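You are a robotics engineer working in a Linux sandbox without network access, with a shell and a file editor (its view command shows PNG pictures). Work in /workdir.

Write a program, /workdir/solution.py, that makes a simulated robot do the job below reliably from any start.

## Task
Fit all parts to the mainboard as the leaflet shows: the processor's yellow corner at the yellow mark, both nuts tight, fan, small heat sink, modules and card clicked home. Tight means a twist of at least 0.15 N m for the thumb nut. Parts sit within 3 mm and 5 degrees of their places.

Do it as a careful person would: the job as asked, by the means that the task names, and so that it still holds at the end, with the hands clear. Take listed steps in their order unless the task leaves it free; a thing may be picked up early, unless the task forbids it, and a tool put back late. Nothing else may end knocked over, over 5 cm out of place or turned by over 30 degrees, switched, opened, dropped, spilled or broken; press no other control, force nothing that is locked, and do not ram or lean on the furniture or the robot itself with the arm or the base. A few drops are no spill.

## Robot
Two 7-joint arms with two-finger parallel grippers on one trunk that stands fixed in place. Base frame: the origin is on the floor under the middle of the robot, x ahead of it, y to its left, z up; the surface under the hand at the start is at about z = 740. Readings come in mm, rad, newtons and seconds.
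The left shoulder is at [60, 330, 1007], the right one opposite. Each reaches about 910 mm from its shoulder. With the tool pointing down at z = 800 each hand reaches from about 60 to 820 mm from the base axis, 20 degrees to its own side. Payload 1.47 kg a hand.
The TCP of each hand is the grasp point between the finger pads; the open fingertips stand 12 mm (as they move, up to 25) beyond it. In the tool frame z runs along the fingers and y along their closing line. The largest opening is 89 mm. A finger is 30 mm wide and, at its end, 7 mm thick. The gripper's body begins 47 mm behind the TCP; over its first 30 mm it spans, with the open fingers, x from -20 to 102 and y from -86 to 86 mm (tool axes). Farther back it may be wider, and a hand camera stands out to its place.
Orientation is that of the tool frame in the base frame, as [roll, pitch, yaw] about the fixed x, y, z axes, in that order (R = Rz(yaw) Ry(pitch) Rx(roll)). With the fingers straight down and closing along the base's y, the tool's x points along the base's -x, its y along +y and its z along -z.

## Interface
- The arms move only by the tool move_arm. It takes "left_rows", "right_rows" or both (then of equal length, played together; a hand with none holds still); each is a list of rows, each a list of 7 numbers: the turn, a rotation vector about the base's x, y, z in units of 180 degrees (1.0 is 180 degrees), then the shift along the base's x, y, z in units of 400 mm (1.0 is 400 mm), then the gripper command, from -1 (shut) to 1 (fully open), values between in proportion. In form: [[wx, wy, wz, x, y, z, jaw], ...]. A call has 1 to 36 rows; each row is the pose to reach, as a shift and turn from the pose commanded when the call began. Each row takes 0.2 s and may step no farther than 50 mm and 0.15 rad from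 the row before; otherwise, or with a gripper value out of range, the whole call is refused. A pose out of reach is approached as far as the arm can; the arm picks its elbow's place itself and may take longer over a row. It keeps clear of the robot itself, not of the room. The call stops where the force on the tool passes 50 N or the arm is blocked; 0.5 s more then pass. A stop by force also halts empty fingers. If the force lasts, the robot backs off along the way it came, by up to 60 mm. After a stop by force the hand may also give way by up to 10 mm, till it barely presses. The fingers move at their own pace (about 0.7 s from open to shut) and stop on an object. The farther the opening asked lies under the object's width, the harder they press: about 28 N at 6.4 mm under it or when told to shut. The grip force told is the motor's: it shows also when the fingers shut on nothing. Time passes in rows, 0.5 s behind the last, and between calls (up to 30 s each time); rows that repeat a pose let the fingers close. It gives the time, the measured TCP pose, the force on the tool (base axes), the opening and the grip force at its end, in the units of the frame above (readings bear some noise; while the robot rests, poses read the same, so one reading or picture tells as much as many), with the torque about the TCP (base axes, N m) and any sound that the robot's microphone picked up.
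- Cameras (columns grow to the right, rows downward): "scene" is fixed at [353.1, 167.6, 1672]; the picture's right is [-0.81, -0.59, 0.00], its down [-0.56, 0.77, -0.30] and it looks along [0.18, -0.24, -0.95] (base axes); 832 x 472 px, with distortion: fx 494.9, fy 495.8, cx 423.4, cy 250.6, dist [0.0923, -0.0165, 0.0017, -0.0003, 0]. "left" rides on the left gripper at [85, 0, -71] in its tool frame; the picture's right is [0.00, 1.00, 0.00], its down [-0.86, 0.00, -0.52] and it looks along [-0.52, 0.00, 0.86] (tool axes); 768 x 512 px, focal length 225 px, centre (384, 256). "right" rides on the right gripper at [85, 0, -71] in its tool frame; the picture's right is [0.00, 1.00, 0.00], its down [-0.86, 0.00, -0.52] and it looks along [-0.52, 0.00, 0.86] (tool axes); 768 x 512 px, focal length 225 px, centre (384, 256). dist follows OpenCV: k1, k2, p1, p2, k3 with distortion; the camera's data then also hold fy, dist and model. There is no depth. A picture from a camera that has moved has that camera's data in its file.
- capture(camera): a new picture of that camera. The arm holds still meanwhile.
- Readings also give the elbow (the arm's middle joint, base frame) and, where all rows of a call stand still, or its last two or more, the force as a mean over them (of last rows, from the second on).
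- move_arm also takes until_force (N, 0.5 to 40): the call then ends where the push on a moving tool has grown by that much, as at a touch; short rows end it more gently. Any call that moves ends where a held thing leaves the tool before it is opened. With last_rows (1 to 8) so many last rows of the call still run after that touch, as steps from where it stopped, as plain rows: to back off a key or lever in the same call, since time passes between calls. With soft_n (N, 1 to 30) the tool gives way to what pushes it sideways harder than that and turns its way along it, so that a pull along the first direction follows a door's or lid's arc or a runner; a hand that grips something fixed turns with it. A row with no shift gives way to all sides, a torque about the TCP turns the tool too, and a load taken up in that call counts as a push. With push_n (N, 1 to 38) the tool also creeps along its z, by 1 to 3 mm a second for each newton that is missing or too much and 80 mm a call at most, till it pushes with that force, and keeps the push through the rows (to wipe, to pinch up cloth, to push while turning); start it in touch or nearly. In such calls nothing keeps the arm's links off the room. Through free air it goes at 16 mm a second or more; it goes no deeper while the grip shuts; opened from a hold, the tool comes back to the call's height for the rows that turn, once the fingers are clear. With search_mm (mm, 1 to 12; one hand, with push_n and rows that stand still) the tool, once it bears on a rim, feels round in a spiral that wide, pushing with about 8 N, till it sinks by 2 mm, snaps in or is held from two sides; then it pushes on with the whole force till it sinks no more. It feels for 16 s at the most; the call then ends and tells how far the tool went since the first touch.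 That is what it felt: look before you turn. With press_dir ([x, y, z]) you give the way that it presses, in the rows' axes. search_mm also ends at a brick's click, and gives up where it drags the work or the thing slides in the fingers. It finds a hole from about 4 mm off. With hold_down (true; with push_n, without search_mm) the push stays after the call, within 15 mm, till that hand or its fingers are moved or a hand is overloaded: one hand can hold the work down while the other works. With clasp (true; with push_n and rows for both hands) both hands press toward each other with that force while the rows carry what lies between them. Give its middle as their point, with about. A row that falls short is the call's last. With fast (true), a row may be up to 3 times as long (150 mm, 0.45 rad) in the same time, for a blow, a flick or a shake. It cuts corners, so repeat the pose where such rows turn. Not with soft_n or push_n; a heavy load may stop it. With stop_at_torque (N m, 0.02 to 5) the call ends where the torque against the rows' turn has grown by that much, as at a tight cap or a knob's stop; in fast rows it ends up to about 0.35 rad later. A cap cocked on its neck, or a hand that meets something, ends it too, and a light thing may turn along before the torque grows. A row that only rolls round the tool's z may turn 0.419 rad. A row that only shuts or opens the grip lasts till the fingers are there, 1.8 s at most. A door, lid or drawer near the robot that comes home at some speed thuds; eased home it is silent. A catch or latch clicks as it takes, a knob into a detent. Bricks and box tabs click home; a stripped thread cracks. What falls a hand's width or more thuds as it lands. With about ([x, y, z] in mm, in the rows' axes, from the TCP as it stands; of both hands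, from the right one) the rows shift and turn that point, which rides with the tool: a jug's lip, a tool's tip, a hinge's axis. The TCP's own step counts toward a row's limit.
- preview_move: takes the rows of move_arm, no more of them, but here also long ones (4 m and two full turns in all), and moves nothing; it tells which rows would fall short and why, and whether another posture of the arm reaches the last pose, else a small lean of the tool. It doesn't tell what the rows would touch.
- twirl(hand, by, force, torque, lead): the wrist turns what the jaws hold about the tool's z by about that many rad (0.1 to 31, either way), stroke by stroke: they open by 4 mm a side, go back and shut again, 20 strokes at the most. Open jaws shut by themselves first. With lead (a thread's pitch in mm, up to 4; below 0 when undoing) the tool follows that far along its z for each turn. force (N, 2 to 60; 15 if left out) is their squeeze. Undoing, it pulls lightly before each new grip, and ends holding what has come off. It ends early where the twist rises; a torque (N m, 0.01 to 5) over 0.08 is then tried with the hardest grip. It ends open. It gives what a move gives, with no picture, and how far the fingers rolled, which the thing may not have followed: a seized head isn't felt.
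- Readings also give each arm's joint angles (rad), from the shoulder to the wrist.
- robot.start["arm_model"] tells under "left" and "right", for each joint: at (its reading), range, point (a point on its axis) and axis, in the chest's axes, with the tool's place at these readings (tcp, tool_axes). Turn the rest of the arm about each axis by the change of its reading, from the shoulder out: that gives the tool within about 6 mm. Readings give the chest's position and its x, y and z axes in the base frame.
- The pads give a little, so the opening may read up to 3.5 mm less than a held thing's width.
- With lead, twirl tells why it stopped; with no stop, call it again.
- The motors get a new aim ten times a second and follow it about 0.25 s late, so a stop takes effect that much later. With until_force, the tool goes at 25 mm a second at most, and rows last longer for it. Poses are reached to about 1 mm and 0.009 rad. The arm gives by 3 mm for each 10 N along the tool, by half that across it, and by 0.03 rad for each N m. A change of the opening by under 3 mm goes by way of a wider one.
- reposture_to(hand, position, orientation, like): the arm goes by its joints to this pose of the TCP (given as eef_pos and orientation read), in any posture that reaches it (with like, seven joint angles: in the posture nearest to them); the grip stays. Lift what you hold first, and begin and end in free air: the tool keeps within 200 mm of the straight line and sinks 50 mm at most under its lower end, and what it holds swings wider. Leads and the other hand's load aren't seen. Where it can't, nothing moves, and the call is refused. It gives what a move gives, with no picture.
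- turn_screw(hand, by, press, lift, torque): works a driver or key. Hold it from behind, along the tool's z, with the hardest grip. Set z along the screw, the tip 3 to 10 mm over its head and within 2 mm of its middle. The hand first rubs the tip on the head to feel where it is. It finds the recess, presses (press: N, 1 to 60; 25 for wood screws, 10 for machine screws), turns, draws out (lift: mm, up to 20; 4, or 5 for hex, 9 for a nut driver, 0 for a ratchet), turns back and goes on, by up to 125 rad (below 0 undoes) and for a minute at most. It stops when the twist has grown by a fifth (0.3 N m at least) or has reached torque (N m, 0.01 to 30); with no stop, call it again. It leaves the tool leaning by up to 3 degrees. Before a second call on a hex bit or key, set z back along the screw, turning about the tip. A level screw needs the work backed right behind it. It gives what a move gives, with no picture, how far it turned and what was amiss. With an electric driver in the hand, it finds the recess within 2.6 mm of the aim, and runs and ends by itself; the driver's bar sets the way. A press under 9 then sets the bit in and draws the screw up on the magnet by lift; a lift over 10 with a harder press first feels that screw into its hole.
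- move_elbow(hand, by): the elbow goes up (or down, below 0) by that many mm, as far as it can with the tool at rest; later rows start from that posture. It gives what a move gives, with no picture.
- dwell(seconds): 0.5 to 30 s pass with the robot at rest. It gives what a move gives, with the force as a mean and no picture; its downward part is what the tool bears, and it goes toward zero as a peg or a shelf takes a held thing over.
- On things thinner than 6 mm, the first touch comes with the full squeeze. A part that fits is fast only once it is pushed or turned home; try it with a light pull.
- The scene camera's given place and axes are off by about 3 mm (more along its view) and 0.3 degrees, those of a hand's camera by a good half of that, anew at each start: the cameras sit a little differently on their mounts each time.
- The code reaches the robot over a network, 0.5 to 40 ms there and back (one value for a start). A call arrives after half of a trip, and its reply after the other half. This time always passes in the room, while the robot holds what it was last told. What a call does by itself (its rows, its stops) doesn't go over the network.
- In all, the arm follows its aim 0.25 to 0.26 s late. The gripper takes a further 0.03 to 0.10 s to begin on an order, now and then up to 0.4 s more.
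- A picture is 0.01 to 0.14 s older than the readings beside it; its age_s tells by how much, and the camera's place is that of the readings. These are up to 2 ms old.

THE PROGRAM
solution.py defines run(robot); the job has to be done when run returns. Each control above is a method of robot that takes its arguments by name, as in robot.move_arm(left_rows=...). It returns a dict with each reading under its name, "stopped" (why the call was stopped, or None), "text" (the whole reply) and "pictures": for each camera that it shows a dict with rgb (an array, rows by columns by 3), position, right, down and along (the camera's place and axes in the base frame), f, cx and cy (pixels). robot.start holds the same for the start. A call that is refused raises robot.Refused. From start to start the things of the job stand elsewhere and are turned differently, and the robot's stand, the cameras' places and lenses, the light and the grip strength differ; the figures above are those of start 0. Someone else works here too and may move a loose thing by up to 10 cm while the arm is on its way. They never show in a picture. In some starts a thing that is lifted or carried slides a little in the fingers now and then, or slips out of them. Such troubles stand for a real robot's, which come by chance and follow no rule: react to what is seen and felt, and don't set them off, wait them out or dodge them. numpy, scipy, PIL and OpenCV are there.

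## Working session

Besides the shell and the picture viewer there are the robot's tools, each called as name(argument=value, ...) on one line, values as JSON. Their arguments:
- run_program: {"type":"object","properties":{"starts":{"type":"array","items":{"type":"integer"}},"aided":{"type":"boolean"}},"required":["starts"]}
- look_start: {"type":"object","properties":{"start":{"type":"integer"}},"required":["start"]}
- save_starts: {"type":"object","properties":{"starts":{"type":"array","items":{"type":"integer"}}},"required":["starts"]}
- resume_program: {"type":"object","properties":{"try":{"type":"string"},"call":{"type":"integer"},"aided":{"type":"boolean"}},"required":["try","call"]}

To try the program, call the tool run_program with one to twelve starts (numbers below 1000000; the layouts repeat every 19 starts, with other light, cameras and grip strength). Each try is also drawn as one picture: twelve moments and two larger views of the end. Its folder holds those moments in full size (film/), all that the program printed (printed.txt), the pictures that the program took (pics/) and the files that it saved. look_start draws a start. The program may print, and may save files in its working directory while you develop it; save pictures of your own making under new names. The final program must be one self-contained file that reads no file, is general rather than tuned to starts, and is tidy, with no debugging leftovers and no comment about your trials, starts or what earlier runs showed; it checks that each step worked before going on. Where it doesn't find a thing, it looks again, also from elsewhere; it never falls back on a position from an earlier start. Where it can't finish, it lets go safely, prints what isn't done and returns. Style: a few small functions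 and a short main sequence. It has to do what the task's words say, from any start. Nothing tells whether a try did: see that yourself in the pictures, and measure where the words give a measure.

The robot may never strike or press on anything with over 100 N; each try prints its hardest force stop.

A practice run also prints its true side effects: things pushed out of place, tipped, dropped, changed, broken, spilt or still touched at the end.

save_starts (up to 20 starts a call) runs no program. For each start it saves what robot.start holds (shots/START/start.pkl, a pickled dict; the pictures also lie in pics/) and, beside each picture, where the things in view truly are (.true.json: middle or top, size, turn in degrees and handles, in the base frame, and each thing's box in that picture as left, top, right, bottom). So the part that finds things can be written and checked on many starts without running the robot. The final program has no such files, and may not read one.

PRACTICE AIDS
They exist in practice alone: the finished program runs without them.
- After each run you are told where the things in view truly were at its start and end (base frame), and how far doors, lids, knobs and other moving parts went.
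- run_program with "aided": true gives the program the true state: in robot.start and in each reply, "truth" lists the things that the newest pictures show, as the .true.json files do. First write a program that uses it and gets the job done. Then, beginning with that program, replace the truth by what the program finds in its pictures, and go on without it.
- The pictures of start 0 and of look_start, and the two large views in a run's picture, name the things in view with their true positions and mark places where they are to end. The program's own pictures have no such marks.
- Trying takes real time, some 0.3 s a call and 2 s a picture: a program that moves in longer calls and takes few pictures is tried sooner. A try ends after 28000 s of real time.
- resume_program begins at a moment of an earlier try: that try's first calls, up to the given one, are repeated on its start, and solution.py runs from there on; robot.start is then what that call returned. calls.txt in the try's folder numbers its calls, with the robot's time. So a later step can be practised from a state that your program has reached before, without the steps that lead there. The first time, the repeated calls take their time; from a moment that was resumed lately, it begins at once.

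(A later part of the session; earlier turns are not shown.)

```bash
cd /workdir; for s in 210 211 214 215; do n=$(grep -n 'RESULT insert large' runs/028_start$s/log.txt | head -1 | cut -d: -f1); sed -n "$n,$((n+12))p" runs/028_start$s/log.txt | grep -E 'look|judge' | head -3| cut -c1-200; done; echo; sed -n '/===== large/,/RESULT lost/p' runs/028_start206/log.txt | sed -E 's/q7.*st [0-9]+//' | cut -c1-210
```

```text
  #94 look v017
  judge mainboard [541.5 -25.  740. ] yaw -86.9 tilt [-0.  0.] moved [-0.1  0.   0.  -0.   0.  -0. ] edges 0.71 like 0.65
  judge large heat sink [560.1 -24.4 766.8] yaw 92.9 tilt [0.1 0. ] moved [-0.4 -0.6  0.   0.1  0.  -0.2] edges 0.39 like 0.69
  #123 look v021
  judge mainboard [564.8 -25.1 740. ] yaw -95.3 tilt [-0.  0.] moved [-0.1  0.   0.  -0.   0.  -0. ] edges 0.68 like 0.67
  judge large heat sink [582.5 -26.5 766.8] yaw 84.1 tilt [-0.3  0.3] moved [ 0.3  0.2  0.  -0.3  0.3 -0.6] edges 0.39 like 0.71
  #124 look v017
  judge mainboard [559.3 -33.5 740. ] yaw -98.7 tilt [0. 0.] moved [0.2 0.3 0.  0.  0.  0. ] edges 0.70 like 0.66
  judge large heat sink [576.6 -37.2 766.9] yaw -98.8 tilt [ 0.3 -0.1] moved [ 1.1 -0.4  0.1  0.3 -0.1 -0.1] edges 0.38 like 0.68
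  #92 look v017
  judge mainboard [599.8 -28.7 740. ] yaw -86.0 tilt [-0.  0.] moved [-0.2 -0.1 -0.   0.  -0.  -0.1] edges 0.73 like 0.68
  judge large heat sink [618.  -27.4 766.8] yaw 93.4 tilt [0.  0.2] moved [-0.1 -0.3  0.   0.   0.2 -0.6] edges 0.39 like 0.69

  ===== large heat sink
  plan large heat sink 10.8 [r 7.1 w52 tip [0.  0.  7.6] tilt 0 st 554 tw 25] [r 3.8 w52 tip [0.  0.  7.6] tilt 0 st 573 tw -53]
  #84 158s l cross n17  at [400.6 324.1 959.8] e [ 0.6  4.1 -0.2] [ 0.1  0.1 -0.4] f [-0.1  0.2 -0.2] w 0.2   
        joints [-0.03 -0.43  0.04  2.48  0.02  1.09 -0.02] text 
  #86 162s r cross n12  at [ 672.3 -194.3  816.5] e [-3.6  2.1  1.6] [0.1 0.2 0.1] f [-0.   0.1  0. ] w 62.7   
        joints [ 0.23  0.69 -0.02  1.51  0.02  0.94  0.42] text 
  #88 look v014
  judge large heat sink [ 672.4 -195.8  740. ] yaw -12.3 tilt [ 0. -0.] moved [-3.6 -0.1 -0.   0.  -0.  -0. ] edges 0.74 like 0.74
      
  #89 164s r take n2  at [ 673.3 -196.5  793.6] e [ 0.9 -0.7 -1.3] [-0.  -0.1 -0.4] f [-0.3 -0.3  0. ] w 62.7   
  #90 166s r take n8 {'until_force': 5} at [ 675.5 -197.5  780.9] e [ 3.1 -1.7 11. ] [-0.2 -0.1  0. ] f [-0.4  0.7  1.6] w 62.7   stopped in row 6 (right hand): the force on the tool changed
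  #91 166s r let_go n1  at [ 675.9 -197.8  781.3] e [ 0.4 -0.3  0.4] [0.  0.1 0. ] f [-0.7  1.1  1. ] w 62.7   
  #92 168s r let_go n4  at [ 675.9 -198.3  809.5] e [ 0.2 -0.8 -1.6] [ 0.2 -0.  -0.1] f [ 0.2 -0.5 -0.1] w 62.7   
  #93 168s r let_go n2  at [ 675.9 -199.4  824.5] e [ 0.1 -1.6 -0.9] [ 0.1 -0.  -0. ] f [-0.3  0.3  0.7] w 62.7   
  RESULT lost the fingers missed the large heat sink
  ===== large heat sink
  plan large heat sink 12.4 [r 6.3 w52 tip [0.  0.  7.6] tilt 0 st 551 tw -65] [r 6.2 w52 tip [0.  0.  7.6] tilt 0 st 573 tw 37]
  #112 237s r cross n28  at [ 671.9 -195.2  814.4] e [-0.3  0.9 -0.1] [ 0.  -0.1  0. ] f [ 0.3  0.2 -0.3] w 62.7   
  #114 look v021
  judge large heat sink [ 672.5 -196.5  739.5] yaw 167.7 tilt [0.1 0.1] moved [-0.3  0.3 -0.1  0.2  0.1 -0. ] edges 0.79 like 0.66
      
  #115 239s r take n2  at [ 671.8 -196.8  794.8] e [-0.6 -0.5  0.4] [0.1 0.1 0. ] f [ 0.4 -0.5  0.1] w 62.7   
  #116 241s r take n8 {'until_force': 5} at [ 673.8 -196.2  768.7] e [ 1.3  0.2 -0.7] [0.1 0.  0. ] f [ 0.1 -1.1 -0.1] w 62.7   
  #117 242s r take n1  at [ 671.5 -196.7  770.1] e [-0.1 -0.2  0.3] [0.1 0.1 0. ] f [-1.1  0.3 -0.1] w 62.7   
  #118 243s r take n1  at [ 671.5 -196.7  770. ] e [-0.1 -0.1  0.1] [0.  0.1 0. ] f [-0.1  0.1  0.2] w 51.9   
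  #119 244s r pick n5  at [ 671.9 -195.7  790. ] e [0.3 0.9 0.1] [0. 0. 0.] f [-0.6 -0.5 -1.6] w 51.9   
  #120 248s r cross n16  at [606.   18.4 872.9] e [ 0.5 -0.4 -0. ] [-0.2  0.  -0.1] f [-0.3  0.3 -1.2] w 51.9   
  #122 look v022
  judge large heat sink [606.6  18.4 842.8] yaw 85.3 tilt [-1.   0.2] moved [-0.1 -0.3  0.5 -1.  -0.  -0.1] edges 0.79 like 0.76
  judge large heat sink [606.6  18.4 842.9] yaw 85.4 tilt [-1.   0.2] moved [-0.1 -0.4  4.5 -1.  -0.  -0.1] edges 0.79 like 0.76
     held 
  judge mainboard [588.6  20.1 740. ] yaw -94.6 tilt [-0.  0.] moved [ 0.1  0.5 -0.  -0.  -0.   0.2] edges 0.75 like 0.58
      
  #123 251s r line_up n3  at [605.9  20.4 823.5] e [-0.3  1.7  0. ] [-0.3  0.1  0.1] f [-0.1 -0.4 -0.4] w 51.9   
  #125 look v023
  judge large heat sink [605.9  20.  792.9] yaw 85.3 tilt [1.2 0.1] moved [ 0.1  0.3  0.1  1.3 -0.2 -0. ] edges 0.74 like 0.73
  judge large heat sink [605.8  20.  792.8] yaw 85.3 tilt [1.3 0.1] moved [ 0.1  0.4  4.   1.4 -0.2 -0. ] edges 0.76 like 0.73
     held 
  judge mainboard [588.6  20.1 740. ] yaw -94.6 tilt [-0.  0.] moved [-0.1  0.   0.   0.   0.  -0. ] edges 0.64 like 0.53
      
  #126 255s r insert n3 {'until_force': 4} at [605.3  18.6 816.1] e [-0.5 -0.3  0.7] [ 0.1 -0.2  0. ] f [-0.5  0.1 -1.1] w 51.9   
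  #127 257s r insert n14 {'until_force': 3} at [606.2  18.1 806.5] e [ 0.4 -0.8 10.1] [ 0.1 -0.3  0. ] f [-0.2  1.1 -2. ] w 51.9   stopped in row 8 (right hand): the force on the tool changed
        rel [ 0.2 -0.7  9.1]
  #128 258s r press n1  at [606.4  18.1 806.4] e [ 0.3 -0.4  1.1] [-0.   0.1  0. ] f [-0.1 -0.6  0.4] w 51.9   
        rel [ 0.5 -0.7  9. ]
  #129 258s r press n1  at [606.1  18.1 804.3] e [ 0.1 -0.6 -0.2] [0.1 0.1 0. ] f [-0.2  0.5  0. ] w 51.9   
        rel [ 0.2 -0.7  6.9]
  #130 259s r press n1  at [605.7  18.8 803.5] e [-0.2 -0.   0.3] [-0.  0.  0.] f [ 0.   0.2 -1.2] w 51.9   
        rel [-0.2 -0.   6.1]
  #131 260s r press n1  at [605.5  18.5 801.4] e [-0.4 -0.3 -0.7] [-0.  -0.1 -0. ] f [-0.5  0.1 -0.3] w 51.9   
        rel [-0.5 -0.3  4. ]
  #132 260s r press n1  at [606.2  18.9 801. ] e [0.2 0.1 0.4] [-0.  -0.1 -0. ] f [ 0.5  0.2 -1.6] w 51.9   
        rel [0.2 0.1 3.6]
  #133 261s r press n1  at [606.3  19.  799.6] e [0.3 0.2 0. ] [-0. -0. -0.] f [-1.   0.3 -2. ] w 51.9   
        rel [0.3 0.2 2.2]
  #134 262s r press n1  at [605.8  18.1 798.3] e [-0.1 -0.7 -0.1] [-0. -0. -0.] f [ 0.8  0.7 -1.2] w 51.9   
        rel [-0.2 -0.7  0.9]
  #135 262s r press n1  at [605.4  18.9 797.2] e [-0.6 -0.   0. ] [-0.   0.1  0. ] f [ 0.4 -0.4 -1.4] w 51.9   
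        rel [-0.5  0.1 -0.2]
  #136 263s r press n1  at [605.5  19.  797. ] e [-0.5  0.2  1. ] [-0.  -0.1 -0. ] f [-0.9 -0.5  0.7] w 51.9   
        rel [-0.5  0.2 -0.4]
  #137 264s r press n1  at [605.6  19.  797. ] e [-0.4  0.2  1.8] [-0. -0. -0.] f [-0.1  0.1  3.7] w 51.9   
        rel [-0.4  0.2 -0.4]
  #138 265s r press n1  at [605.6  19.1 797. ] e [-0.4  0.3  2.3] [-0. -0. -0.] f [-1.2 -1.3  3.4] w 51.9   
        rel [-0.4  0.3 -0.4]
  #139 265s r press n1  at [606.   19.2 796.9] e [0.  0.5 2.5] [-0.  -0.1 -0.1] f [-3.6 -1.2  6.3] w 51.9   
        rel [ 0.   0.4 -0.5]
  RESULT insert large heat sink [ 0.   0.4 -0.5] False
  #140 266s r unload n1  at [606.   19.2 796.9] e [ 0.3  0.4 -0.4] [0.1 0.1 0. ] f [0.2 1.3 2.6] w 51.9   
  #141 267s r unload n1  at [606.2  19.2 796.9] e [ 0.4  0.1 -1. ] [-0.  -0.2  0. ] f [-2.  -0.5  6.1] w 51.9   
  #143 268s r unload n1  at [606.7  18.9 797.5] e [ 0.9 -0.2 -1.8] [-0.   0.1  0. ] f [ 0.1 -0.2 -1. ] w 51.9   
  #144 269s r let_go n1  at [606.7  18.9 797.5] e [ 0.5 -0.1 -1.1] [-0.   0.1  0. ] f [ 0.2 -0.1 -0.5] w 59.2   
  #145 271s r let_go n4  at [605.4  18.  827.3] e [-0.9 -1.  -0.9] [-0.  0.  0.] f [ 0.  -0.6 -0.2] w 59.2   
  #146 272s r let_go n2  at [604.9  18.9 842. ] e [-1.   0.3 -0.8] [-0.  0.  0.] f [-0.2  0.4 -0.3] w 59.2   
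  #148 look v024
  judge mainboard [588.8  20.4 740. ] yaw -94.6 tilt [0. 0.] moved [-0.3  0.1  0.   0.   0.   0. ] edges 0.71 like 0.57
      
  judge large heat sink [607.   18.8 767. ] yaw 85.5 tilt [ 0.4 -0.2] moved [-0.2 -0.4  0.2  0.4 -0.2  0.1] edges 0.65 like 0.81
      
  ===== large heat sink
  ===== first thumb nut
  plan first thumb nut 5.9 [r 2.4 w22 tip [ 0.   0.  14.5] tilt 0 st 348 tw 3] [r 3.5 w22 tip [ 0.   0.  14.5] tilt 0 st 547 tw 33]
  #150 282s r cross n10  at [ 462.  -192.9  833.6] e [ 2.2 -0.7  1.1] [-0.1  0.1 -0. ] f [0.  0.1 0.3] w 32.5   
  #152 look v025
  judge parts holder [ 473.  -164.9  740. ] yaw -104.3 tilt [0. 0.] moved [ 0.2  0.1 -0.   0.   0.  -0. ] edges 0.89 like 0.88
      
  judge first thumb nut [ 459.7 -192.4  748. ] yaw 15.7 tilt [-0.1 -0.1] moved [-0.1  0.1 -0.  -0.1 -0.1  0. ] edges 0.81 like 0.57
      
  #154 285s r take n2  at [ 457.8 -192.2  810.9] e [-1.7  0.1 -1.6] [ 0.  -0.  -0.1] f [-0.1  0.1  0. ] w 32.5   
  #155 287s r take n8 {'until_force': 5} at [ 460.2 -191.5  787. ] e [ 0.7  0.8 -0.5] [ 0.  -0.  -0.1] f [-0.4  0.   0.2] w 32.5   
  #156 288s r take n1  at [ 459.2 -192.1  787.1] e [ 0.   0.7 -0.6] [ 0. -0. -0.] f [-0.7  0.3 -1. ] w 32.5   
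  #157 289s r take n1  at [ 459.2 -192.1  787. ] e [ 0.   0.4 -0.5] [ 0. -0. -0.] f [-0.   0.  -0.1] w 21.2   
  #159 291s r pick n5  at [ 459.7 -191.9  809.7] e [0.5 0.5 2.4] [ 0. -0. -0.] f [ 0.2  0.  -0.1] w 21.2   
  #161 295s r cross n10  at [602.  -30.4 890.1] e [-0.4  0.4 -2.1] [ 0.1  0.3 -0. ] f [ 0.   0.  -0.3] w 21.2   
  #163 look v026
  judge first thumb nut [602.6 -30.4 851.4] yaw -4.6 tilt [ 0.1 -0.3] moved [-0.   0.   0.4  0.  -0.  -0. ] edges 0.49 like 0.52
  judge first thumb nut [602.6 -30.4 848.8] yaw -4.6 tilt [ 0.1 -0.3] moved [-0.  -0.   1.8  0.   0.  -0. ] edges 0.22 like 0.47
     held 
  judge mainboard [588.8  20.2 740. ] yaw -94.6 tilt [-0.  0.] moved [ 0.3  0.   0.  -0.  -0.   0. ] edges 0.79 like 0.61
      
  #164 298s r line_up n3  at [602.1 -31.9 840. ] e [-0.3 -0.8 -0.8] [-0.1  0.1 -0. ] f [0.4 0.4 0.1] w 21.2   
  #166 look v027
  judge first thumb nut [602.5 -31.9 801.5] yaw -4.6 tilt [-0.1 -0.1] moved [-0.   0.   0.1 -0.  -0.  -0. ] edges 0.52 like 0.45
  judge first thumb nut [602.4 -31.9 801.5] yaw -4.6 tilt [-0.1 -0.1] moved [-0.   0.   4.1 -0.  -0.  -0. ] edges 0.48 like 0.45
     held 
  judge mainboard [588.8  20.6 740. ] yaw -94.6 tilt [0. 0.] moved [-0.4 -0.   0.   0.   0.  -0. ] edges 0.68 like 0.57
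      
  #167 301s r insert n4 {'until_force': 4} at [601.9 -31.1 827.8] e [-0.6 -0.4  0. ] [-0.1  0.1 -0. ] f [-0.6 -0.7 -0.2] w 21.2   
  #168 303s r insert n10 {'until_force': 3} at [602.6 -31.  816.6] e [ 0.1 -0.3  0.9] [-0.1  0.3 -0. ] f [ 2.1  1.  -1.2] w 21.2   stopped in row 10 (right hand): the force on the tool change
        rel [ 0.3 -0.4 -0.1]
  #169 304s r press n1  at [602.6 -31.  816.6] e [ 0.  -0.2  1.2] [-0.  -0.1 -0. ] f [-0.2  0.   1.2] w 21.2   
        rel [ 0.2 -0.4 -0.1]
  #170 305s r press n1  at [602.6 -31.  816.6] e [ 0.1 -0.3  1.9] [0. 0. 0.] f [ 0.  -2.6  4.3] w 21.2   
        rel [ 0.3 -0.4 -0.1]
  RESULT insert first thumb nut [ 0.3 -0.4 -0.1] False
  #171 305s r unload n1  at [602.6 -31.  816.6] e [ 0.1  0.  -0.1] [0. 0. 0.] f [3.2 0.  1.6] w 21.2   
  #172 306s r unload n1  at [602.6 -31.  816.6] e [-0.2  0.  -0.6] [0. 0. 0.] f [-0.8 -0.1  2.3] w 21.2   
  #174 308s r let_go n1  at [601.7 -31.  815.3] e [-1.   0.  -1.6] [0. 0. 0.] f [-0.  -0.2  0. ] w 28.7   
  #175 309s r let_go n4  at [603.8 -31.3 846.3] e [ 1.6 -0.4  0. ] [-0.  0.  0.] f [-0.1  0.1 -0.5] w 28.7   
  #176 310s r let_go n2  at [602.1 -30.4 861.6] e [-0.7  0.7  0.3] [-0.  0.  0.] f [-0.2 -0.3 -0.5] w 28.7   
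  ===== first thumb nut
  ===== second thumb nut
  plan second thumb nut 6.0 [r 2.2 w22 tip [ 0.   0.  14.5] tilt 0 st 311 tw 7] [r 3.8 w22 tip [ 0.   0.  14.5] tilt 0 st 607 tw 41]
  #178 315s r cross n10  at [ 415.4 -179.   831.3] e [ 0.2  2.1 -1.2] [-0.2 -0.2  0.3] f [-0.1  0.3 -0. ] w 32.7   
  #180 look v028
  judge parts holder [ 473.  -164.7  740. ] yaw -104.3 tilt [0. 0.] moved [-0.2 -0.1 -0.   0.   0.  -0. ] edges 0.95 like 0.86
      
  judge second thumb nut [ 415.  -180.9  747.9] yaw 15.7 tilt [-0. -0.] moved [-0.1  0.1 -0.1 -0.  -0.  -0. ] edges 0.77 like 0.58
      
  #181 317s r take n2  at [ 414.2 -180.1  811.5] e [-0.8  0.8 -0.9] [-0.1 -0.2  0.2] f [ 0.7 -0.6  0. ] w 32.7   
  #182 319s r take n8 {'until_force': 5} at [ 416.  -181.4  787.8] e [ 1.  -0.5  0.4] [-0.1 -0.2 -0.3] f [-0.1  0.2 -0.7] w 32.7   
  #183 320s r take n1  at [ 414.3 -181.3  787.6] e [-0.1 -0.8  0.4] [-0.  -0.1 -0.2] f [0.5 0.3 0.6] w 32.7   
  #184 321s r take n1  at [ 414.2 -181.4  787.4] e [-0.2 -0.6  0.1] [-0.  -0.1 -0.1] f [ 0.1  0.2 -0.1] w 21.2   
  #185 322s r pick n5  at [ 413.9 -181.7  807.4] e [-0.4 -0.6  0. ] [-0.  -0.  -0.1] f [-0.1  0.1 -0.3] w 21.2   
  #186 325s r cross n12  at [610.6  68.5 891.5] e [ 0.6 -0.5 -1.3] [ 0.1 -0.1  0.2] f [0.2 0.4 0.4] w 21.7   
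  #188 look v029
  judge second thumb nut [611.4  68.4 852.4] yaw -4.8 tilt [0.1 0.1] moved [-0.   0.   0.2 -0.  -0.  -0. ] edges 0.48 like 0.46
  judge second thumb nut [611.4  68.4 849.4] yaw -4.8 tilt [0.1 0.1] moved [-0.  -0.   1.3  0.   0.  -0. ] edges 0.17 like 0.42
     held 
  judge mainboard [588.6  20.3 740. ] yaw -94.6 tilt [0. 0.] moved [ 0.3 -0.2 -0.   0.   0.  -0. ] edges 0.80 like 0.61
      
  #189 328s r line_up n3  at [609.9  67.9 840.8] e [ 0.1 -0.8 -0.7] [0.1 0.  0.2] f [ 0.5  0.  -0.1] w 21.7   
  #191 look v030
  judge second thumb nut [610.5  68.1 801.6] yaw -4.8 tilt [0.1 0.1] moved [-0.  -0.   0.1  0.  -0.  -0. ] edges 0.52 like 0.39
  judge second thumb nut [610.5  68.1 801.7] yaw -4.8 tilt [0.1 0.1] moved [-0.  -0.   4.1  0.  -0.  -0. ] edges 0.50 like 0.39
     held 
  judge mainboard [588.4  20.  740. ] yaw -94.7 tilt [0. 0.] moved [ 0.3 -0.1  0.   0.   0.  -0. ] edges 0.71 like 0.55
      
  #192 331s r insert n4 {'until_force': 4} at [609.7  68.2 829.1] e [ 0.  -0.2  0.5] [0.1 0.  0.1] f [ 0.3 -0.2  0.6] w 21.7   
  #193 334s r insert n10 {'until_force': 3} at [609.1  68.6 817. ] e [-0.6  0.2  0.5] [ 0.1 -0.1  0.1] f [ 0.  -0.2  0.5] w 21.7   stopped in row 10 (right hand): the force on the tool change
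        rel [-0.6  0.2 -0.5]
  #194 334s r press n1  at [609.1  68.6 817. ] e [-0.3  0.1  1.2] [-0.  -0.1  0. ] f [-2.5 -1.7  3. ] w 21.7   
        rel [-0.6  0.2 -0.5]
  #195 335s r press n1  at [609.2  68.7 817. ] e [-0.2  0.4  1.9] [ 0. -0.  0.] f [-4.1 -1.7  4.1] w 21.7   
        rel [-0.5  0.3 -0.5]
  RESULT insert second thumb nut [-0.5  0.3 -0.5] False
  #196 336s r unload n1  at [609.1  68.6 817. ] e [ 0.1  0.3 -0.1] [-0.  0. -0.] f [-1.  -1.   2.1] w 21.7   
  #197 337s r unload n1  at [609.2  68.6 817. ] e [ 0.2  0.2 -0.7] [ 0. -0.  0.] f [-2.9 -1.5  3.3] w 21.7   
  #198 337s r unload n1  at [609.1  68.6 817. ] e [ 0.3  0.3 -1.4] [-0.  0. -0.] f [0.  1.  0.7] w 21.7   
  #199 338s r let_go n1  at [609.1  68.5 816.8] e [ 0.2  0.1 -1. ] [ 0.  0. -0.] f [0.2 0.1 0.3] w 29.1   
  #200 340s r let_go n4  at [607.7  67.6 846.7] e [-1.4 -0.8 -0.7] [-0.  0. -0.] f [-0.2 -0.4 -1.1] w 29.1   
  #201 340s r let_go n2  at [609.1  66.6 862.1] e [ 0.5 -1.5 -0. ] [-0.  0. -0.] f [ 0.5 -0.1 -0.6] w 29.1   
  ===== second thumb nut
  ===== screw first thumb nut
  #202 347s r cross n28  at [601.6 -30.3 866.7] e [-0.7  1.   0.2] [ 0.  -0.2 -0.2] f [-0.4  0.2  0.4] w 32.8   
  #204 look v031
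  judge mainboard [588.5  20.2 740. ] yaw -94.4 tilt [0. 0.] moved [-0.2  0.1 -0.  -0.  -0.   0.3] edges 0.85 like 0.66
      
  #205 351s r screw n13 {'until_force': 6} at [603.  -30.3 821.4] e [ 0.4  0.7 -0.1] [ 0.1 -0.2 -0.2] f [ 0.2  0.6 -0.7] w 32.8   
  #206 352s r screw n1  at [603.3 -31.4 821.7] e [ 0.6 -0.7  0.3] [0.1 0.5 0. ] f [-0.7 -1.1  0.7] w 21.3   
< truncated lines 184-547 >
... 0.] moved [ 0.1  0.3 -0.   0.  -0.   0. ] edges 0.70 like 0.59
      
  #483 750s l insert n3 {'until_force': 4} at [657.5  15.3 822. ] e [-0.6 -0.4 -1.1] [ 0.1 -0.1 -0.2] f [ 0.2 -0.2 -0.9] w 5.9   
  #484 752s l insert n11 {'until_force': 3} at [658.   16.1 815.9] e [-0.1  0.4  7.8] [0.2 0.2 0.2] f [ 0.  -1.6  0. ] w 5.9   stopped in row 8 (left hand): the force on the tool changed 
        rel [0.  0.2 6.8]
  #485 753s l press n1  at [658.2  16.1 815.9] e [0.2 0.2 1.2] [-0.1 -0.  -0. ] f [-2.2 -1.2  2.2] w 5.9   
        rel [0.1 0.3 6.8]
  #486 754s l press n1  at [658.1  16.1 815.9] e [0.2 0.3 1.9] [0. 0. 0.] f [-0.7 -0.7  2.3] w 5.9   
        rel [0.1 0.2 6.8]
  #487 754s l press n1  at [658.3  15.9 815.5] e [0.5 0.2 2. ] [-0.1 -0.1 -0.1] f [-2.3  0.8  3.6] w 5.9   
        rel [0.2 0.1 6.4]
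  #488 755s l press n1  at [658.2  16.1 815. ] e [0.4 0.3 1.9] [ 0.1  0.  -0.1] f [-1.9  0.7  4.6] w 5.9   
        rel [0.2 0.2 5.9]
  #489 756s l press n1  at [658.1  16.1 814.8] e [0.4 0.3 2.1] [ 0.2  0.  -0. ] f [-2.4  1.   7.5] w 5.9   
        rel [0.3 0.2 5.7]
  #490 756s l press n1  at [657.9  16.  813.8] e [0.3 0.1 1.5] [ 0.3  0.1 -0. ] f [-0.7  0.   7.9] w 5.9   
        rel [0.2 0.  4.8]
  #491 757s l press n1  at [657.9  16.  813.7] e [0.3 0.1 2. ] [ 0.2  0.1 -0. ] f [-1.7  1.3  8. ] w 5.9   
        rel [0.2 0.  4.7]
  #492 758s l press n1  at [658.   15.9 813.7] e [ 0.5 -0.1  2.4] [ 0.1  0.  -0. ] f [-2.9  1.8  9.7] w 5.9   
        rel [ 0.3 -0.1  4.7]
  #493 758s l press n1  at [657.8  15.9 812.9] e [ 0.4 -0.2  1.8] [-0.1 -0.1 -0. ] f [-3.2  1.7 12.4] w 5.9   
        rel [-0.   0.1  3.8]
  #494 759s l press n1  at [657.7  16.  812.7] e [ 0.3 -0.1  2.1] [ 0.1 -0.  -0. ] f [-2.6  0.8 12.6] w 5.9   
        rel [0.  0.1 3.7]
  #495 760s l press n1  at [657.7  16.  812.5] e [ 0.4 -0.   2.3] [ 0.1 -0.  -0. ] f [-3.8  1.  13.8] w 5.9   
        rel [0.  0.1 3.5]
  #496 761s l press n1  at [657.7  16.  812.4] e [ 0.4 -0.   2.5] [ 0.3  0.1 -0. ] f [-2.9  0.  14.5] w 5.9   
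        rel [0.2 0.  3.4]
  #497 761s l press n1  at [657.7  16.  812.4] e [ 0.5 -0.   2.7] [ 0.2  0.1 -0. ] f [-2.7  0.9 15. ] w 5.9   
        rel [0.2 0.  3.4]
  #498 762s l press n1  at [657.8  16.1 808.3] e [ 0.7  0.  -1.3] [ 0.1  0.  -0. ] f [-1.7 -0.3 13.8] w 5.9  snap 
        rel [ 0.3  0.1 -0.7]
  RESULT insert video card [ 0.3  0.1 -0.7] True
  #499 763s l unload n1  at [657.7  16.1 808.3] e [ 0.5  0.1 -4.9] [ 0.1  0.  -0.1] f [ 2.2 -1.8  5.4] w 5.9   
        joints [ 0.26  0.91  0.36  1.19 -0.32  1.07 -1.  ] text 
  #500 764s l unload n1  at [657.9  16.  808.3] e [ 0.   0.  -1.6] [-0.2 -0.1  0.1] f [ 0.3 -0.5  5.3] w 5.9   
  #502 765s l unload n1  at [657.9  16.  808.3] e [-0.   0.1 -2.6] [-0.3 -0.1  0.1] f [ 1.4 -1.3  2.4] w 5.9   
  #503 766s l unload n1  at [657.9  16.  808.3] e [-0.1  0.1 -2.3] [-0.2 -0.   0. ] f [ 3.2 -1.7  1.1] w 5.9   
  #504 767s l unload n1  at [657.8  16.  808.3] e [-0.4  0.2 -1.7] [-0.1 -0.   0. ] f [ 2.5 -1.9  1.2] w 5.9   
  #505 768s l let_go n1  at [657.3  15.9 808. ] e [-0.8  0.  -1.3] [-0.2 -0.4 -0.1] f [ 0.5 -0.6  0.3] w 12.8   
  #506 769s l let_go n4  at [656.   16.  838.2] e [-1.6  0.  -0.6] [-0.3 -0.2  0.1] f [0.1 0.5 0. ] w 12.8   
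  #507 770s l let_go n2  at [655.9  16.5 854.1] e [-1.   0.5  0.5] [-0.2 -0.1  0. ] f [-1.3 -0.1  0.5] w 12.8   
  ===== first memory module
  plan first memory module 6.5 [l 2.9 w6 tip [ 0.   0.  14.2] tilt 2 st 372 tw 20] [l 3.6 w6 tip [ 0.   0.  14.2] tilt 0 st 500 tw -62]
  #509 777s l cross n17  at [482.3 194.6 832.2] e [-0.9  1.8  0.4] [-0.1  0.   0.2] f [ 0.  -0.2  0.4] w 16.7   
  #511 look v051
  judge card holder [483.  194.3 740. ] yaw -88.2 tilt [ 0. -0.] moved [ 1.4 -0.1 -0.   0.   0.   0.3] edges 0.90 like 0.76
      
  judge first memory module [482.8 195.2 748. ] yaw 1.9 tilt [ 1.6 -0.3] moved [-0.2  0.9 -0.  -0.4 -0.3  0.1] edges 0.95 like 0.67
      
  #512 779s l take n2  at [482.8 194.2 810.7] e [ 0.2  0.8 -1.2] [-0.  -0.1  0. ] f [ 0.2  0.  -0.3] w 16.7   
  #513 781s l take n8 {'until_force': 5} at [482.4 194.3 786.9] e [-0.3  0.2  0. ] [-0.1 -0.   0. ] f [0.7 0.  0.1] w 16.7   
  #514 782s l take n1  at [482.5 194.2 786.9] e [-0.1 -0.   0. ] [0.1 0.3 0. ] f [ 0.3 -0.3 -0.1] w 6.4   
  #515 784s l pick n5  at [481.1 193.8 806.6] e [-1.4 -0.4 -0.3] [ 0.1  0.3 -0.1] f [-0.4  0.4  0.3] w 6.4   
  #516 788s l cross n18  at [544.5  22.4 870.7] e [-1.2 -0.9 -0.7] [ 0.2  0.  -0.1] f [-0.2 -1.   0. ] w 6.4   
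  #518 look v052
  judge first memory module [544.6  22.1 830.1] yaw -94.1 tilt [ 0.2 -0. ] moved [-0.  -0.  -1.6  0.   0.   0. ] edges 0.50 like 0.48
  judge first memory module [544.6  22.1 830.1] yaw -94.1 tilt [ 0.2 -0. ] moved [-0.  -0.   2.4  0.   0.   0. ] edges 0.51 like 0.48
     held 
  judge mainboard [588.9  20.5 740. ] yaw -94.2 tilt [0. 0.] moved [-0.6  0.3 -0.  -0.   0.   0. ] edges 0.83 like 0.65
      
  #520 792s l line_up n3  at [544.   23.  824.3] e [-2.  -0.9  0.3] [ 0.  -0.1 -0.1] f [-0.1  0.1 -0.5] w 6.4   
  #522 look v053
  judge first memory module [543.9  22.8 783.8] yaw -94.1 tilt [0.  0.1] moved [ 0.  -0.   0.1  0.   0.   0. ] edges 0.57 like 0.47
  judge first memory module [543.9  22.8 783.6] yaw -94.1 tilt [0.  0.1] moved [-0.  -0.   3.8  0.   0.   0. ] edges 0.59 like 0.48
     held 
  judge mainboard [588.7  20.4 740. ] yaw -94.1 tilt [0. 0.] moved [ 0.  -0.2  0.  -0.   0.   0. ] edges 0.81 like 0.63
      
  #523 794s l insert n3 {'until_force': 4} at [546.3  24.6 815.5] e [ 0.5  0.8 -0.4] [ 0.  -0.1 -0.1] f [ 0.8  0.  -0.4] w 6.4   
  #524 796s l insert n14 {'until_force': 3} at [547.1  23.5 806.2] e [ 1.3 -0.3  9.3] [-0.   0.   0.1] f [ 0.   0.3 -0.4] w 6.4   stopped in row 9 (left hand): the force on the tool changed 
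        rel [ 1.2 -0.3  8.3]
  #525 797s l press n1  at [547.   23.5 806.2] e [ 0.5 -0.2  1.2] [ 0.2  0.  -0. ] f [ 1.  -1.1  1.6] w 6.4   
        rel [ 1.3 -0.4  8.3]
  #526 798s l press n1  at [547.   23.5 806.2] e [ 0.9 -0.2  1.9] [ 0.1  0.  -0. ] f [ 0.9 -1.6  2.8] w 6.4   
        rel [ 1.3 -0.4  8.3]
  #527 799s l press n1  at [546.5  23.6 805.8] e [ 0.6 -0.1  2. ] [ 0.3 -0.  -0.1] f [ 3.1 -2.   3.2] w 6.4   
        rel [ 0.9 -0.3  7.9]
  #528 799s l press n1  at [546.   23.6 803.9] e [ 0.2 -0.1  0.5] [-0.  -0.  -0.1] f [ 0.6 -1.1  3.4] w 6.4   
        rel [ 0.3 -0.3  6. ]
  #529 800s l press n1  at [546.2  23.7 802.4] e [ 0.4 -0.  -0. ] [-0.2 -0.1 -0.1] f [-0.3  0.   4. ] w 6.4   
        rel [ 0.3 -0.1  4.5]
  #530 801s l press n1  at [546.3  23.7 802. ] e [ 0.5 -0.   0.8] [-0.1 -0.1 -0. ] f [-1.4  0.4  5.1] w 6.4   
        rel [ 0.4 -0.1  4.1]
  #531 802s l press n1  at [546.2  23.7 802. ] e [ 0.5 -0.1  1.7] [ 0.1 -0.  -0. ] f [-0.4 -1.4  4.6] w 6.4   
        rel [ 0.5 -0.1  4.1]
  #532 802s l press n1  at [545.8  23.8 801.4] e [0.2 0.1 1.6] [ 0.2  0.1 -0. ] f [-1.   0.5  8.8] w 6.4   
        rel [ 0.2 -0.1  3.5]
  #533 803s l press n1  at [546.   23.8 800.9] e [ 0.5 -0.   1.7] [ 0.   0.1 -0. ] f [-0.9  0.4 10.1] w 6.4   
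        rel [ 0.3 -0.1  3. ]
  #534 804s l press n1  at [546.1  23.6 800.8] e [ 0.6 -0.3  2.1] [ 0.1  0.2 -0. ] f [-1.2  0.4 10.2] w 6.4   
        rel [ 0.5 -0.4  2.9]
  #535 804s l press n1  at [546.1  23.6 800.8] e [ 0.7 -0.4  2.5] [ 0.1  0.1 -0. ] f [-1.7 -0.5 10.2] w 6.4   
        rel [ 0.5 -0.4  2.9]
  #536 805s l press n1  at [546.1  23.6 800.6] e [ 0.7 -0.4  2.5] [ 0.1  0.1 -0. ] f [-1.7  0.8 12.3] w 6.4   
        rel [ 0.5 -0.4  2.7]
  #537 806s l press n1  at [546.   23.7 800.5] e [ 0.7 -0.4  2.6] [0.2 0.2 0.1] f [-1.6  0.3 13.8] w 6.4   
        rel [ 0.5 -0.4  2.6]
  #538 806s l press n1  at [546.1  24.  800.1] e [ 0.9 -0.1  2.4] [0.2 0.2 0.1] f [-0.6 -1.  13. ] w 6.4   
        rel [ 0.7 -0.2  2.2]
  #539 807s l press n1  at [546.1  24.  799.9] e [ 0.9 -0.1  2.4] [0.1 0.2 0. ] f [-1.2  0.  15.1] w 6.4   
        rel [ 0.7 -0.2  2. ]
  #540 808s l press n1  at [546.1  24.  799.6] e [ 0.9 -0.2  2.3] [0.1 0.1 0.1] f [-2.1  0.5 17.3] w 6.4   
        rel [ 0.7 -0.2  1.7]
  #541 809s l press n1  at [545.4  23.9 795.9] e [ 0.3 -0.4 -1.1] [ 0.1 -0.  -0. ] f [ 1.  -0.4 10. ] w 6.4  snap 
        rel [ 0.  -0.3 -2. ]
  RESULT insert first memory module [ 0.  -0.3 -2. ] True
  #542 809s l unload n1  at [545.3  23.9 795.9] e [ 0.  -0.2 -3.7] [ 0.2 -0.  -0. ] f [ 4.2 -3.2  6.8] w 6.4   
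  #543 810s l unload n1  at [545.3  23.9 795.9] e [-0.3  0.3 -2. ] [-0. -0.  0.] f [ 5.2 -3.3  3.4] w 6.4   
  #544 811s l unload n1  at [545.4  23.9 795.9] e [-0.5  0.4 -2.2] [-0.2  0.   0. ] f [ 4.  -3.2  3. ] w 6.4   
  #545 811s l unload n1  at [545.4  23.9 795.9] e [-0.6  0.5 -2.2] [-0.1  0.   0. ] f [ 5.3 -4.1  0.5] w 6.4   
  #546 812s l unload n1  at [545.3  24.  795.9] e [-0.9  0.7 -1.5] [-0.1  0.   0. ] f [ 5.9 -2.5 -0.8] w 6.4   
  #547 814s l let_go n1  at [545.3  24.  795.8] e [-0.5  0.4 -1. ] [ 0.  0. -0.] f [ 0.4 -0.3 -0.1] w 12.7   
  #549 816s l let_go n4  at [543.7  26.1 822.6] e [-1.6  2.1 -3.8] [-0.7 -0.5  0. ] f [-0.  -0.  -0.2] w 12.7   
        joints [ 0.25  0.54  0.36  1.78 -0.24  0.87 -0.93] text 
  #550 817s l let_go n2  at [543.6  25.5 837.8] e [-0.1 -0.6  0.2] [-0.  0.  0.] f [ 0.1  0.2 -1. ] w 12.7   
  ===== second memory module
  plan second memory module 6.7 [l 3.3 w6 tip [ 0.   0.  14.2] tilt 2 st 362 tw 17] [l 3.4 w6 tip [ 0.   0.  14.2] tilt 0 st 479 tw -61]
  #551 821s l cross n17  at [481.6 226.4 830.5] e [-0.4  0.  -1.3] [-0.  -0.  -0.1] f [ 0.8  0.2 -0.3] w 16.8   
  #553 look v054
  judge card holder [483.1 195.6 740. ] yaw -88.0 tilt [0. 0.] moved [-1.2  0.1 -0.   0.   0.   0.2] edges 0.93 like 0.82
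      
  judge second memory module [482.  231.3 748. ] yaw 2.2 tilt [ 1.5 -0.5] moved [ 0.2  0.8 -0.1 -0.5 -0.5  0.2] edges 0.88 like 0.69
      
  #554 823s l take n2  at [480.9 229.7 811.8] e [-0.6  0.1 -0. ] [ 0.  -0.1  0.3] f [ 0.2  0.5 -0.4] w 16.8   
  #556 826s l take n8 {'until_force': 5} at [480.1 229.3 788. ] e [-1.6 -1.   1.2] [ 0.  -0.1 -0.2] f [ 0.1 -0.2  0. ] w 16.8   
  #557 827s l take n1  at [481.5 229.7 786.4] e [-1.2 -1.1  0.3] [ 0.  -0.  -0.1] f [-0.1  0.6  1. ] w 16.8   
  #558 828s l take n1  at [481.4 229.6 786.3] e [-0.8 -0.8  0.1] [-0.1 -0.   0. ] f [ 0.2 -0.2 -0.5] w 6.3   
  #559 830s l pick n5  at [482.1 229.8 807.7] e [ 0.2 -0.3  1.4] [-0.1  0.1 -0. ] f [ 0.  -0.1  0.5] w 6.3   
  #560 834s l cross n18  at [521.5  24.8 869.5] e [-0.4 -0.7 -1.5] [-0.   0.2  0. ] f [-0.2 -0.1 -0.7] w 6.3   
  #562 look v055
  judge second memory module [521.4  24.5 829.3] yaw -94.1 tilt [-0.  -0.2] moved [ 0. -0. -2.  0.  0.  0.] edges 0.69 like 0.51
  judge second memory module [521.4  24.5 829.2] yaw -94.1 tilt [-0.  -0.2] moved [-0.  -0.   1.9  0.  -0.   0. ] edges 0.67 like 0.51
     held 
  judge mainboard [588.6  20.1 740. ] yaw -94.2 tilt [0. 0.] moved [ 0.4 -0.1 -0.  -0.   0.  -0. ] edges 0.85 like 0.64
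      
  #563 836s l line_up n3  at [522.5  25.5 824.1] e [0.7 0.3 0.1] [-0.   0.2 -0. ] f [ 0.1  0.5 -0.5] w 6.3   
  #565 look v056
  judge second memory module [522.4  25.1 784. ] yaw -94.1 tilt [-0.  -0.2] moved [ 0.  -0.   0.2  0.   0.   0. ] edges 0.61 like 0.43
  judge second memory module [522.4  25.1 783.9] yaw -94.1 tilt [-0.  -0.2] moved [-0.  -0.   4.1  0.  -0.   0. ] edges 0.57 like 0.43
     held 
  judge mainboard [588.6  20.2 740. ] yaw -94.2 tilt [0. 0.] moved [-0.1  0.   0.  -0.   0.   0. ] edges 0.80 like 0.57
      
  #566 839s l insert n3 {'until_force': 4} at [522.   25.1 816.5] e [ 0.2 -0.2  0.7] [-0.   0.2 -0. ] f [ 0.7  0.2 -0.6] w 6.3   
  #567 841s l insert n14 {'until_force': 3} at [522.7  25.8 806. ] e [0.9 0.5 9.2] [-0.   0.2 -0. ] f [ 0.7  0.1 -0.2] w 6.3   stopped in row 9 (left hand): the force on the tool changed 
        rel [0.9 0.4 8.2]
  #568 842s l press n1  at [522.7  25.8 806. ] e [0.4 0.2 1.2] [ 0. -0. -0.] f [-1.1  1.   2.1] w 6.3   
        rel [0.9 0.4 8.2]
  #569 843s l press n1  at [522.8  25.8 805.6] e [0.8 0.2 1.5] [ 0.1 -0.   0. ] f [0.3 1.1 3.7] w 6.3   
        rel [1.1 0.4 7.8]
  #570 843s l press n1  at [522.8  25.8 805.5] e [1.  0.2 2. ] [ 0.2  0.1 -0. ] f [-0.7  0.8  4.3] w 6.3   
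        rel [1.1 0.3 7.7]
  #571 844s l press n1  at [522.4  25.7 804.9] e [0.8 0.2 1.8] [ 0.2  0.  -0.1] f [0.2 3.4 5.6] w 6.3   
        rel [0.8 0.2 7.1]
  #572 845s l press n1  at [521.2  25.8 802.3] e [-0.3  0.1 -0.3] [ 0.1 -0.  -0.1] f [1.1 1.  3.4] w 6.3   
        rel [-0.4  0.3  4.5]
  #573 846s l press n1  at [521.3  25.8 801.5] e [-0.3  0.2  0.2] [-0.2 -0.  -0.1] f [-1.5  1.9  4.5] w 6.3   
        rel [-0.5  0.4  3.7]
  #574 846s l press n1  at [521.3  25.9 801. ] e [-0.3  0.3  0.8] [-0.1 -0.  -0.1] f [-2.7  3.1  7.5] w 6.3   
        rel [-0.4  0.5  3.2]
  #575 847s l press n1  at [521.4  25.9 800.7] e [-0.2  0.2  1.4] [-0.1 -0.  -0. ] f [-2.3  2.8  9.3] w 6.3   
        rel [-0.4  0.5  2.9]
  #576 848s l press n1  at [521.6  25.6 800.4] e [ 0.1 -0.1  1.7] [ 0. -0. -0.] f [-1.9  4.2 10.6] w 6.3   
        rel [-0.1  0.2  2.6]
  #577 848s l press n1  at [521.6  25.6 800.3] e [ 0.1 -0.2  2.1] [ 0. -0. -0.] f [-1.7  4.9 10.8] w 6.3   
        rel [-0.1  0.2  2.5]
  #578 849s l press n1  at [521.8  25.6 799.9] e [ 0.3 -0.4  2.1] [ 0. -0. -0.] f [-2.6  6.4 13.5] w 6.3   
        rel [0.1 0.2 2.1]
  #579 850s l press n1  at [521.7  25.8 799.5] e [ 0.3 -0.3  2.1] [ 0.1 -0.   0.1] f [-2.1  4.4 13. ] w 6.3   
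        rel [0.  0.3 1.7]
  #580 850s l press n1  at [521.8  25.9 799.3] e [ 0.4 -0.2  2.2] [0.1 0.2 0. ] f [-2.5  4.7 16.1] w 6.3   
        rel [0.1 0.3 1.5]
  #581 851s l press n1  at [522.   25.9 799.1] e [ 0.7 -0.2  2.3] [0.  0.2 0.1] f [-4.6  5.3 17.8] w 6.3   
        rel [0.3 0.2 1.3]
  #582 852s l press n1  at [521.9  25.9 799. ] e [ 0.7 -0.3  2.5] [0.1 0.1 0. ] f [-3.9  4.1 17.3] w 6.3   
        rel [0.3 0.2 1.2]
  #583 853s l press n1  at [522.   25.6 795.7] e [ 0.9 -0.6 -0.6] [ 0.3 -0.   0.1] f [-0.7  3.1 12.1] w 6.3  snap 
        rel [ 0.5  0.  -2.1]
  RESULT insert second memory module [ 0.5  0.  -2.1] True
  #584 853s l unload n1  at [522.   25.6 795.7] e [ 0.6 -0.6 -4. ] [ 0.2 -0.1  0.1] f [1.2 3.  8. ] w 6.3   
        joints [ 0.28  0.52  0.33  1.9  -0.24  0.76 -0.9 ] text 
  #585 854s l unload n1  at [522.   25.6 795.6] e [-0.1 -0.2 -2.5] [-0.1  0.   0. ] f [3.  0.4 2.6] w 6.3   
  #586 855s l unload n1  at [522.   25.6 795.6] e [-0.3 -0.2 -2.3] [-0.1  0.   0. ] f [ 3.6 -0.5  1.3] w 6.3   
  #587 856s l unload n1  at [522.   25.6 795.6] e [-0.5 -0.1 -1.8] [-0.  0.  0.] f [ 3.8 -0.5  1.3] w 6.3   
  #588 856s l unload n1  at [521.9  25.6 795.6] e [-0.7  0.  -1.4] [-0. -0.  0.] f [ 4.2 -1.  -1.2] w 6.3   
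  #589 858s l let_go n1  at [521.9  25.6 795.6] e [-0.4  0.  -0.9] [-0.  0.  0.] f [ 0.   0.1 -0.2] w 12.7   
  #591 860s l let_go n4  at [520.4  26.9 824.7] e [-1.6  1.2 -1.4] [-0.3 -0.5  0. ] f [-0.2 -0.1  0.1] w 12.7   
  #593 862s l let_go n2  at [519.1  27.7 839.2] e [-2.2  1.5 -1.4] [-0.2 -0.3  0. ] f [-0.1 -0.  -0. ] w 12.7   
  #594 866s l cross n17  at [400.9 320.  959. ] e [ 0.9  0.  -1. ] [-0.4 -0.   0.1] f [-0.   0.3  0.4] w 12.7   
```

```bash
cd /workdir; sed -n '/===== second memory/,$p' runs/028_start217/log.txt | grep -v -E 'truth|rel|^ *$|joints|held|unload' | sed -E 's/q7.*st [0-9]+//; s/ e \[[^]]*\]//; s/w 6.. *//; s/second memory module/m/' | cut -c1-170 | head -75
```

```text
  ===== m
  plan m 7.1 [l 3.5 w6 tip [ 0.   0.  14.2] tilt 2 st 473 tw -3] [l 3.6 w6 tip [ 0.   0.  14.2] tilt 0 st 512 tw -66]
  #503 710s l cross n16  at [607.9 286.1 831.2] [-0.4  0.1 -0.2] f [ 0.2 -0.4  0.2] w 17.0   
  #505 look v047
  judge card holder [602.  256.5 740. ] yaw -97.9 tilt [0. 0.] moved [-0.4 -0.2 -0.   0.   0.   0.1] edges 0.94 like 0.85
  judge m [606.8 291.  747.9] yaw -7.8 tilt [ 1.9 -0.3] moved [ 0.1 -0.2 -0.1 -0.1 -0.3  0. ] edges 0.92 like 0.67
  #506 712s l take n2  at [605.5 287.8 812. ] [ 0.1 -0.1 -0.2] f [-0.6  0.5  0.1] w 17.0   
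  #507 714s l take n8 {'until_force': 5} at [605.4 290.1 785.2] [-0.  -0.1 -0.2] f [0.3 0.5 0.2] w 17.0   
  #508 715s l take n1  at [606.4 289.6 787.6] [-0.  -0.  -0.1] f [-0.8 -0.2 -1. ] w 17.0   
  #509 716s l take n1  at [606.4 289.5 787.7] [-0.  -0.  -0.1] f [0.1 0.  0.4] 
  #510 717s l pick n5  at [607.6 290.  807.3] [-0. -0. -0.] f [ 0.5 -0.1 -0.7] 
  #511 721s l cross n17  at [593.8  83.5 871.5] [ 0.1 -0.2 -0.1] f [-0.3 -0.2 -1. ] 
  #513 look v048
  judge m [594.   83.8 831.4] yaw -91.0 tilt [0.1 0.2] moved [ 0.   0.  -0.7 -0.   0.   0. ] edges 0.60 like 0.50
  judge m [594.   83.8 831.4] yaw -91.0 tilt [0.1 0.2] moved [-0.   0.   3.3 -0.  -0.   0. ] edges 0.63 like 0.50
  judge mainboard [659.7  81.4 740. ] yaw -91.1 tilt [-0. -0.] moved [-0.1  0.2 -0.  -0.   0.  -0.1] edges 0.84 like 0.67
  #514 724s l line_up n3  at [592.3  83.7 823.4] [-0.2  0.1  0.4] f [0.2 0.2 0.5] 
  #516 look v049
  judge m [592.2  83.4 783.4] yaw -91.5 tilt [-0.2 -0.1] moved [-0.  0. -0. -0.  0. -0.] edges 0.50 like 0.45
  judge m [592.2  83.4 783.3] yaw -91.5 tilt [-0.2 -0.1] moved [-0.   0.   3.9 -0.  -0.  -0. ] edges 0.49 like 0.45
  judge mainboard [659.6  81.4 740. ] yaw -91.2 tilt [-0. -0.] moved [ 0.  -0.1 -0.  -0.   0.  -0. ] edges 0.78 like 0.59
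  #517 727s l insert n3 {'until_force': 4} at [592.3  83.5 816.3] [-0.2  0.1  0.3] f [ 0.2 -0.2 -0.2] 
  #518 728s l insert n14 {'until_force': 3} at [592.8  81.9 809.8] [-0.2  0.1  0.3] f [0.  0.2 0.2] stopped in row 6 (left hand): the force on the tool changed 
  #519 729s l press n1  at [593.1  82.2 809.3] [0.  0.1 0. ] f [-0.7  1.1  1.2] 
  #520 730s l press n1  at [592.5  82.8 808.3] [0.1 0.  0. ] f [ 0.2 -0.9  0.6] 
  #521 731s l press n1  at [592.6  82.7 807.8] [-0.  0.  0.] f [-1.   0.   2.1] 
  #522 731s l press n1  at [592.7  82.7 807.1] [-0.  0.  0.] f [0.3 0.4 2.4] 
  #523 732s l press n1  at [593.1  82.8 806.2] [-0.  0.  0.] f [-1.2  0.5  3.8] 
  #524 733s l press n1  at [593.1  82.8 806.1] [0.1 0.  0. ] f [ 0.  -1.   4.9] 
  #525 734s l press n1  at [592.8  82.9 804.4] [0.1 0.1 0. ] f [ 0.3 -0.4  4.1] 
  #526 734s l press n1  at [592.8  82.7 803.6] [0. 0. 0.] f [-0.1 -1.6  3.7] 
  #527 735s l press n1  at [592.7  82.7 802.8] [0.2 0.  0. ] f [1.1 0.6 3.6] 
  #528 736s l press n1  at [592.8  82.7 802.3] [-0.  0.  0.] f [-0.9 -0.7  5.8] 
  #529 736s l press n1  at [593.1  82.8 802. ] [-0.  0.  0.] f [-1.4  0.7  8. ] 
  #530 737s l press n1  at [593.   82.9 801.7] [ 0.2  0.1 -0. ] f [-1.3 -0.2  9.1] 
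  #531 738s l press n1  at [593.   82.8 801.5] [ 0.1  0.1 -0. ] f [-0.9  0.8 10.1] 
  #532 739s l press n1  at [593.1  82.7 801.3] [ 0.1 -0.1  0. ] f [-1.   0.4 12. ] 
  #533 739s l press n1  at [593.1  82.7 801.3] [ 0.1 -0.   0. ] f [-2.4  0.8 12.6] 
  #534 740s l press n1  at [593.   82.6 801. ] [ 0.1 -0.1  0. ] f [-1.2 -0.5 14.5] 
  #535 741s l press n1  at [593.1  82.7 800.9] [ 0.1 -0.1  0. ] f [-2.6  0.  15.7] 
  #536 742s l press n1  at [593.   82.7 800.7] [ 0.1 -0.1  0. ] f [-2.3  0.5 19.1] 
  #537 742s l press n1  at [592.9  82.7 800.5] [ 0.3  0.  -0. ] f [-1.8  0.6 18.6] 
  #538 743s l press n1  at [592.7  82.7 800.4] [ 0.5  0.2 -0.1] f [-2.1  1.1 21.6] 
  RESULT insert m [ 0.7 -0.3  2.5] False
  #544 748s l coax n6  at [592.4  82.8 800.3] [-0.   0.   0.1] f [ 5.3 -2.4  3.3] 
  #545 749s l press n1  at [592.4  82.8 800.3] [-0.  0.  0.] f [ 3.6 -2.9  6.4] 
  #546 750s l press n1  at [592.4  82.8 800.3] [-0.  0.  0.] f [ 3.1 -1.5  7.4] 
  #547 750s l press n1  at [592.5  82.8 800.3] [-0.1  0.   0. ] f [ 0.9 -1.6 10.8] 
  #548 751s l press n1  at [592.6  82.8 800.3] [-0.1  0.   0. ] f [-1.9 -1.2 13. ] 
  #549 752s l press n1  at [592.6  82.8 800.3] [-0.  0.  0.] f [-1.  -1.  15.9] 
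  #550 753s l press n1  at [592.6  82.8 800.3] [0.1 0.  0. ] f [-1.6  0.7 17.2] 
  #551 753s l press n1  at [592.6  82.7 800.2] [ 0.1 -0.1 -0.1] f [-1.5  2.8 20.1] 
  #552 754s l press n1  at [592.6  82.7 800.2] [ 0.1 -0.1 -0.1] f [-2.8  2.6 21.5] 
  RESULT insert m [ 0.5 -0.2  2.3] False
  #558 760s l coax n6  at [592.4  82.8 800.2] [0.  0.  0.1] f [ 3.8 -1.6  5.3] 
  #559 760s l press n1  at [592.5  82.8 800.2] [-0.1  0.   0.1] f [ 0.8 -0.2  9.6] 
  #560 761s l press n1  at [592.5  82.8 800.2] [-0.1  0.   0. ] f [ 0.   0.2 10.5] 
  #561 762s l press n1  at [592.5  82.8 800.2] [0.1 0.  0. ] f [ 1.  -1.2 11.8] 
  #562 762s l press n1  at [592.6  82.7 800.2] [-0.2  0.   0. ] f [-0.4  1.1 13.9] 
  #563 763s l press n1  at [592.6  82.8 800.2] [0. 0. 0.] f [-1.9  0.9 17. ] 
  #564 764s l press n1  at [592.5  82.7 800.2] [ 0.1 -0.  -0.1] f [-1.2  1.8 18.7] 
  #565 764s l press n1  at [592.5  82.7 800.1] [ 0.1 -0.1 -0.1] f [ 0.6  0.2 18.8] 
  #566 765s l press n1  at [592.4  82.7 800.1] [ 0.2 -0.   0.1] f [-1.2  0.6 20.5] 
  #567 766s l press n1  at [592.4  82.7 799.9] [ 0.2  0.2 -0.1] f [-1.3  2.2 23. ] 
  RESULT insert m [ 0.5 -0.3  2. ] False
  #574 772s l place n6  at [589.   83.7 821.6] [-0.8 -0.2  0. ] f [ 0.1 -0.2 -0.2] 
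  #575 773s l line_up n2  at [591.9  82.9 824.1] [-0.   0.1 -0.1] f [ 0.7  0.5 -0.6] 
  #577 look v050
  judge m [591.7  83.1 784.3] yaw -90.9 tilt [-1.2  0.4] moved [-0.2 -0.2  0.5 -1.1  0.4  0.1] edges 0.84 like 0.48
  judge m [591.7  83.5 781.3] yaw -90.9 tilt [-1.  -0.1] moved [-0.6 -0.2  1.6 -1.  -0.   0.2] edges 0.84 like 0.49
  judge mainboard [659.4  81.4 740. ] yaw -91.3 tilt [-0. -0.] moved [ 0.  -0.2  0.  -0.   0.  -0.1] edges 0.81 like 0.59
  #578 776s l insert n3 {'until_force': 4} at [592.3  83.1 815.1] [-0.1 -0.1 -0.4] f [ 0.8 -0.6  0.3] 
  #579 778s l insert n14 {'until_force': 3} at [592.8  82.7 806.4] [ 0.  -0.1  0.1] f [ 1.2 -1.1 -0.9] stopped in row 9 (left hand): the force on the tool changed 
  #580 779s l press n1  at [592.8  82.7 806.4] [-0.   0.1 -0. ] f [-0.3 -0.4  0.8] 
  #581 780s l press n1  at [592.7  82.7 806.4] [ 0.1  0.1 -0. ] f [ 0.8 -0.9  4.4] 
```

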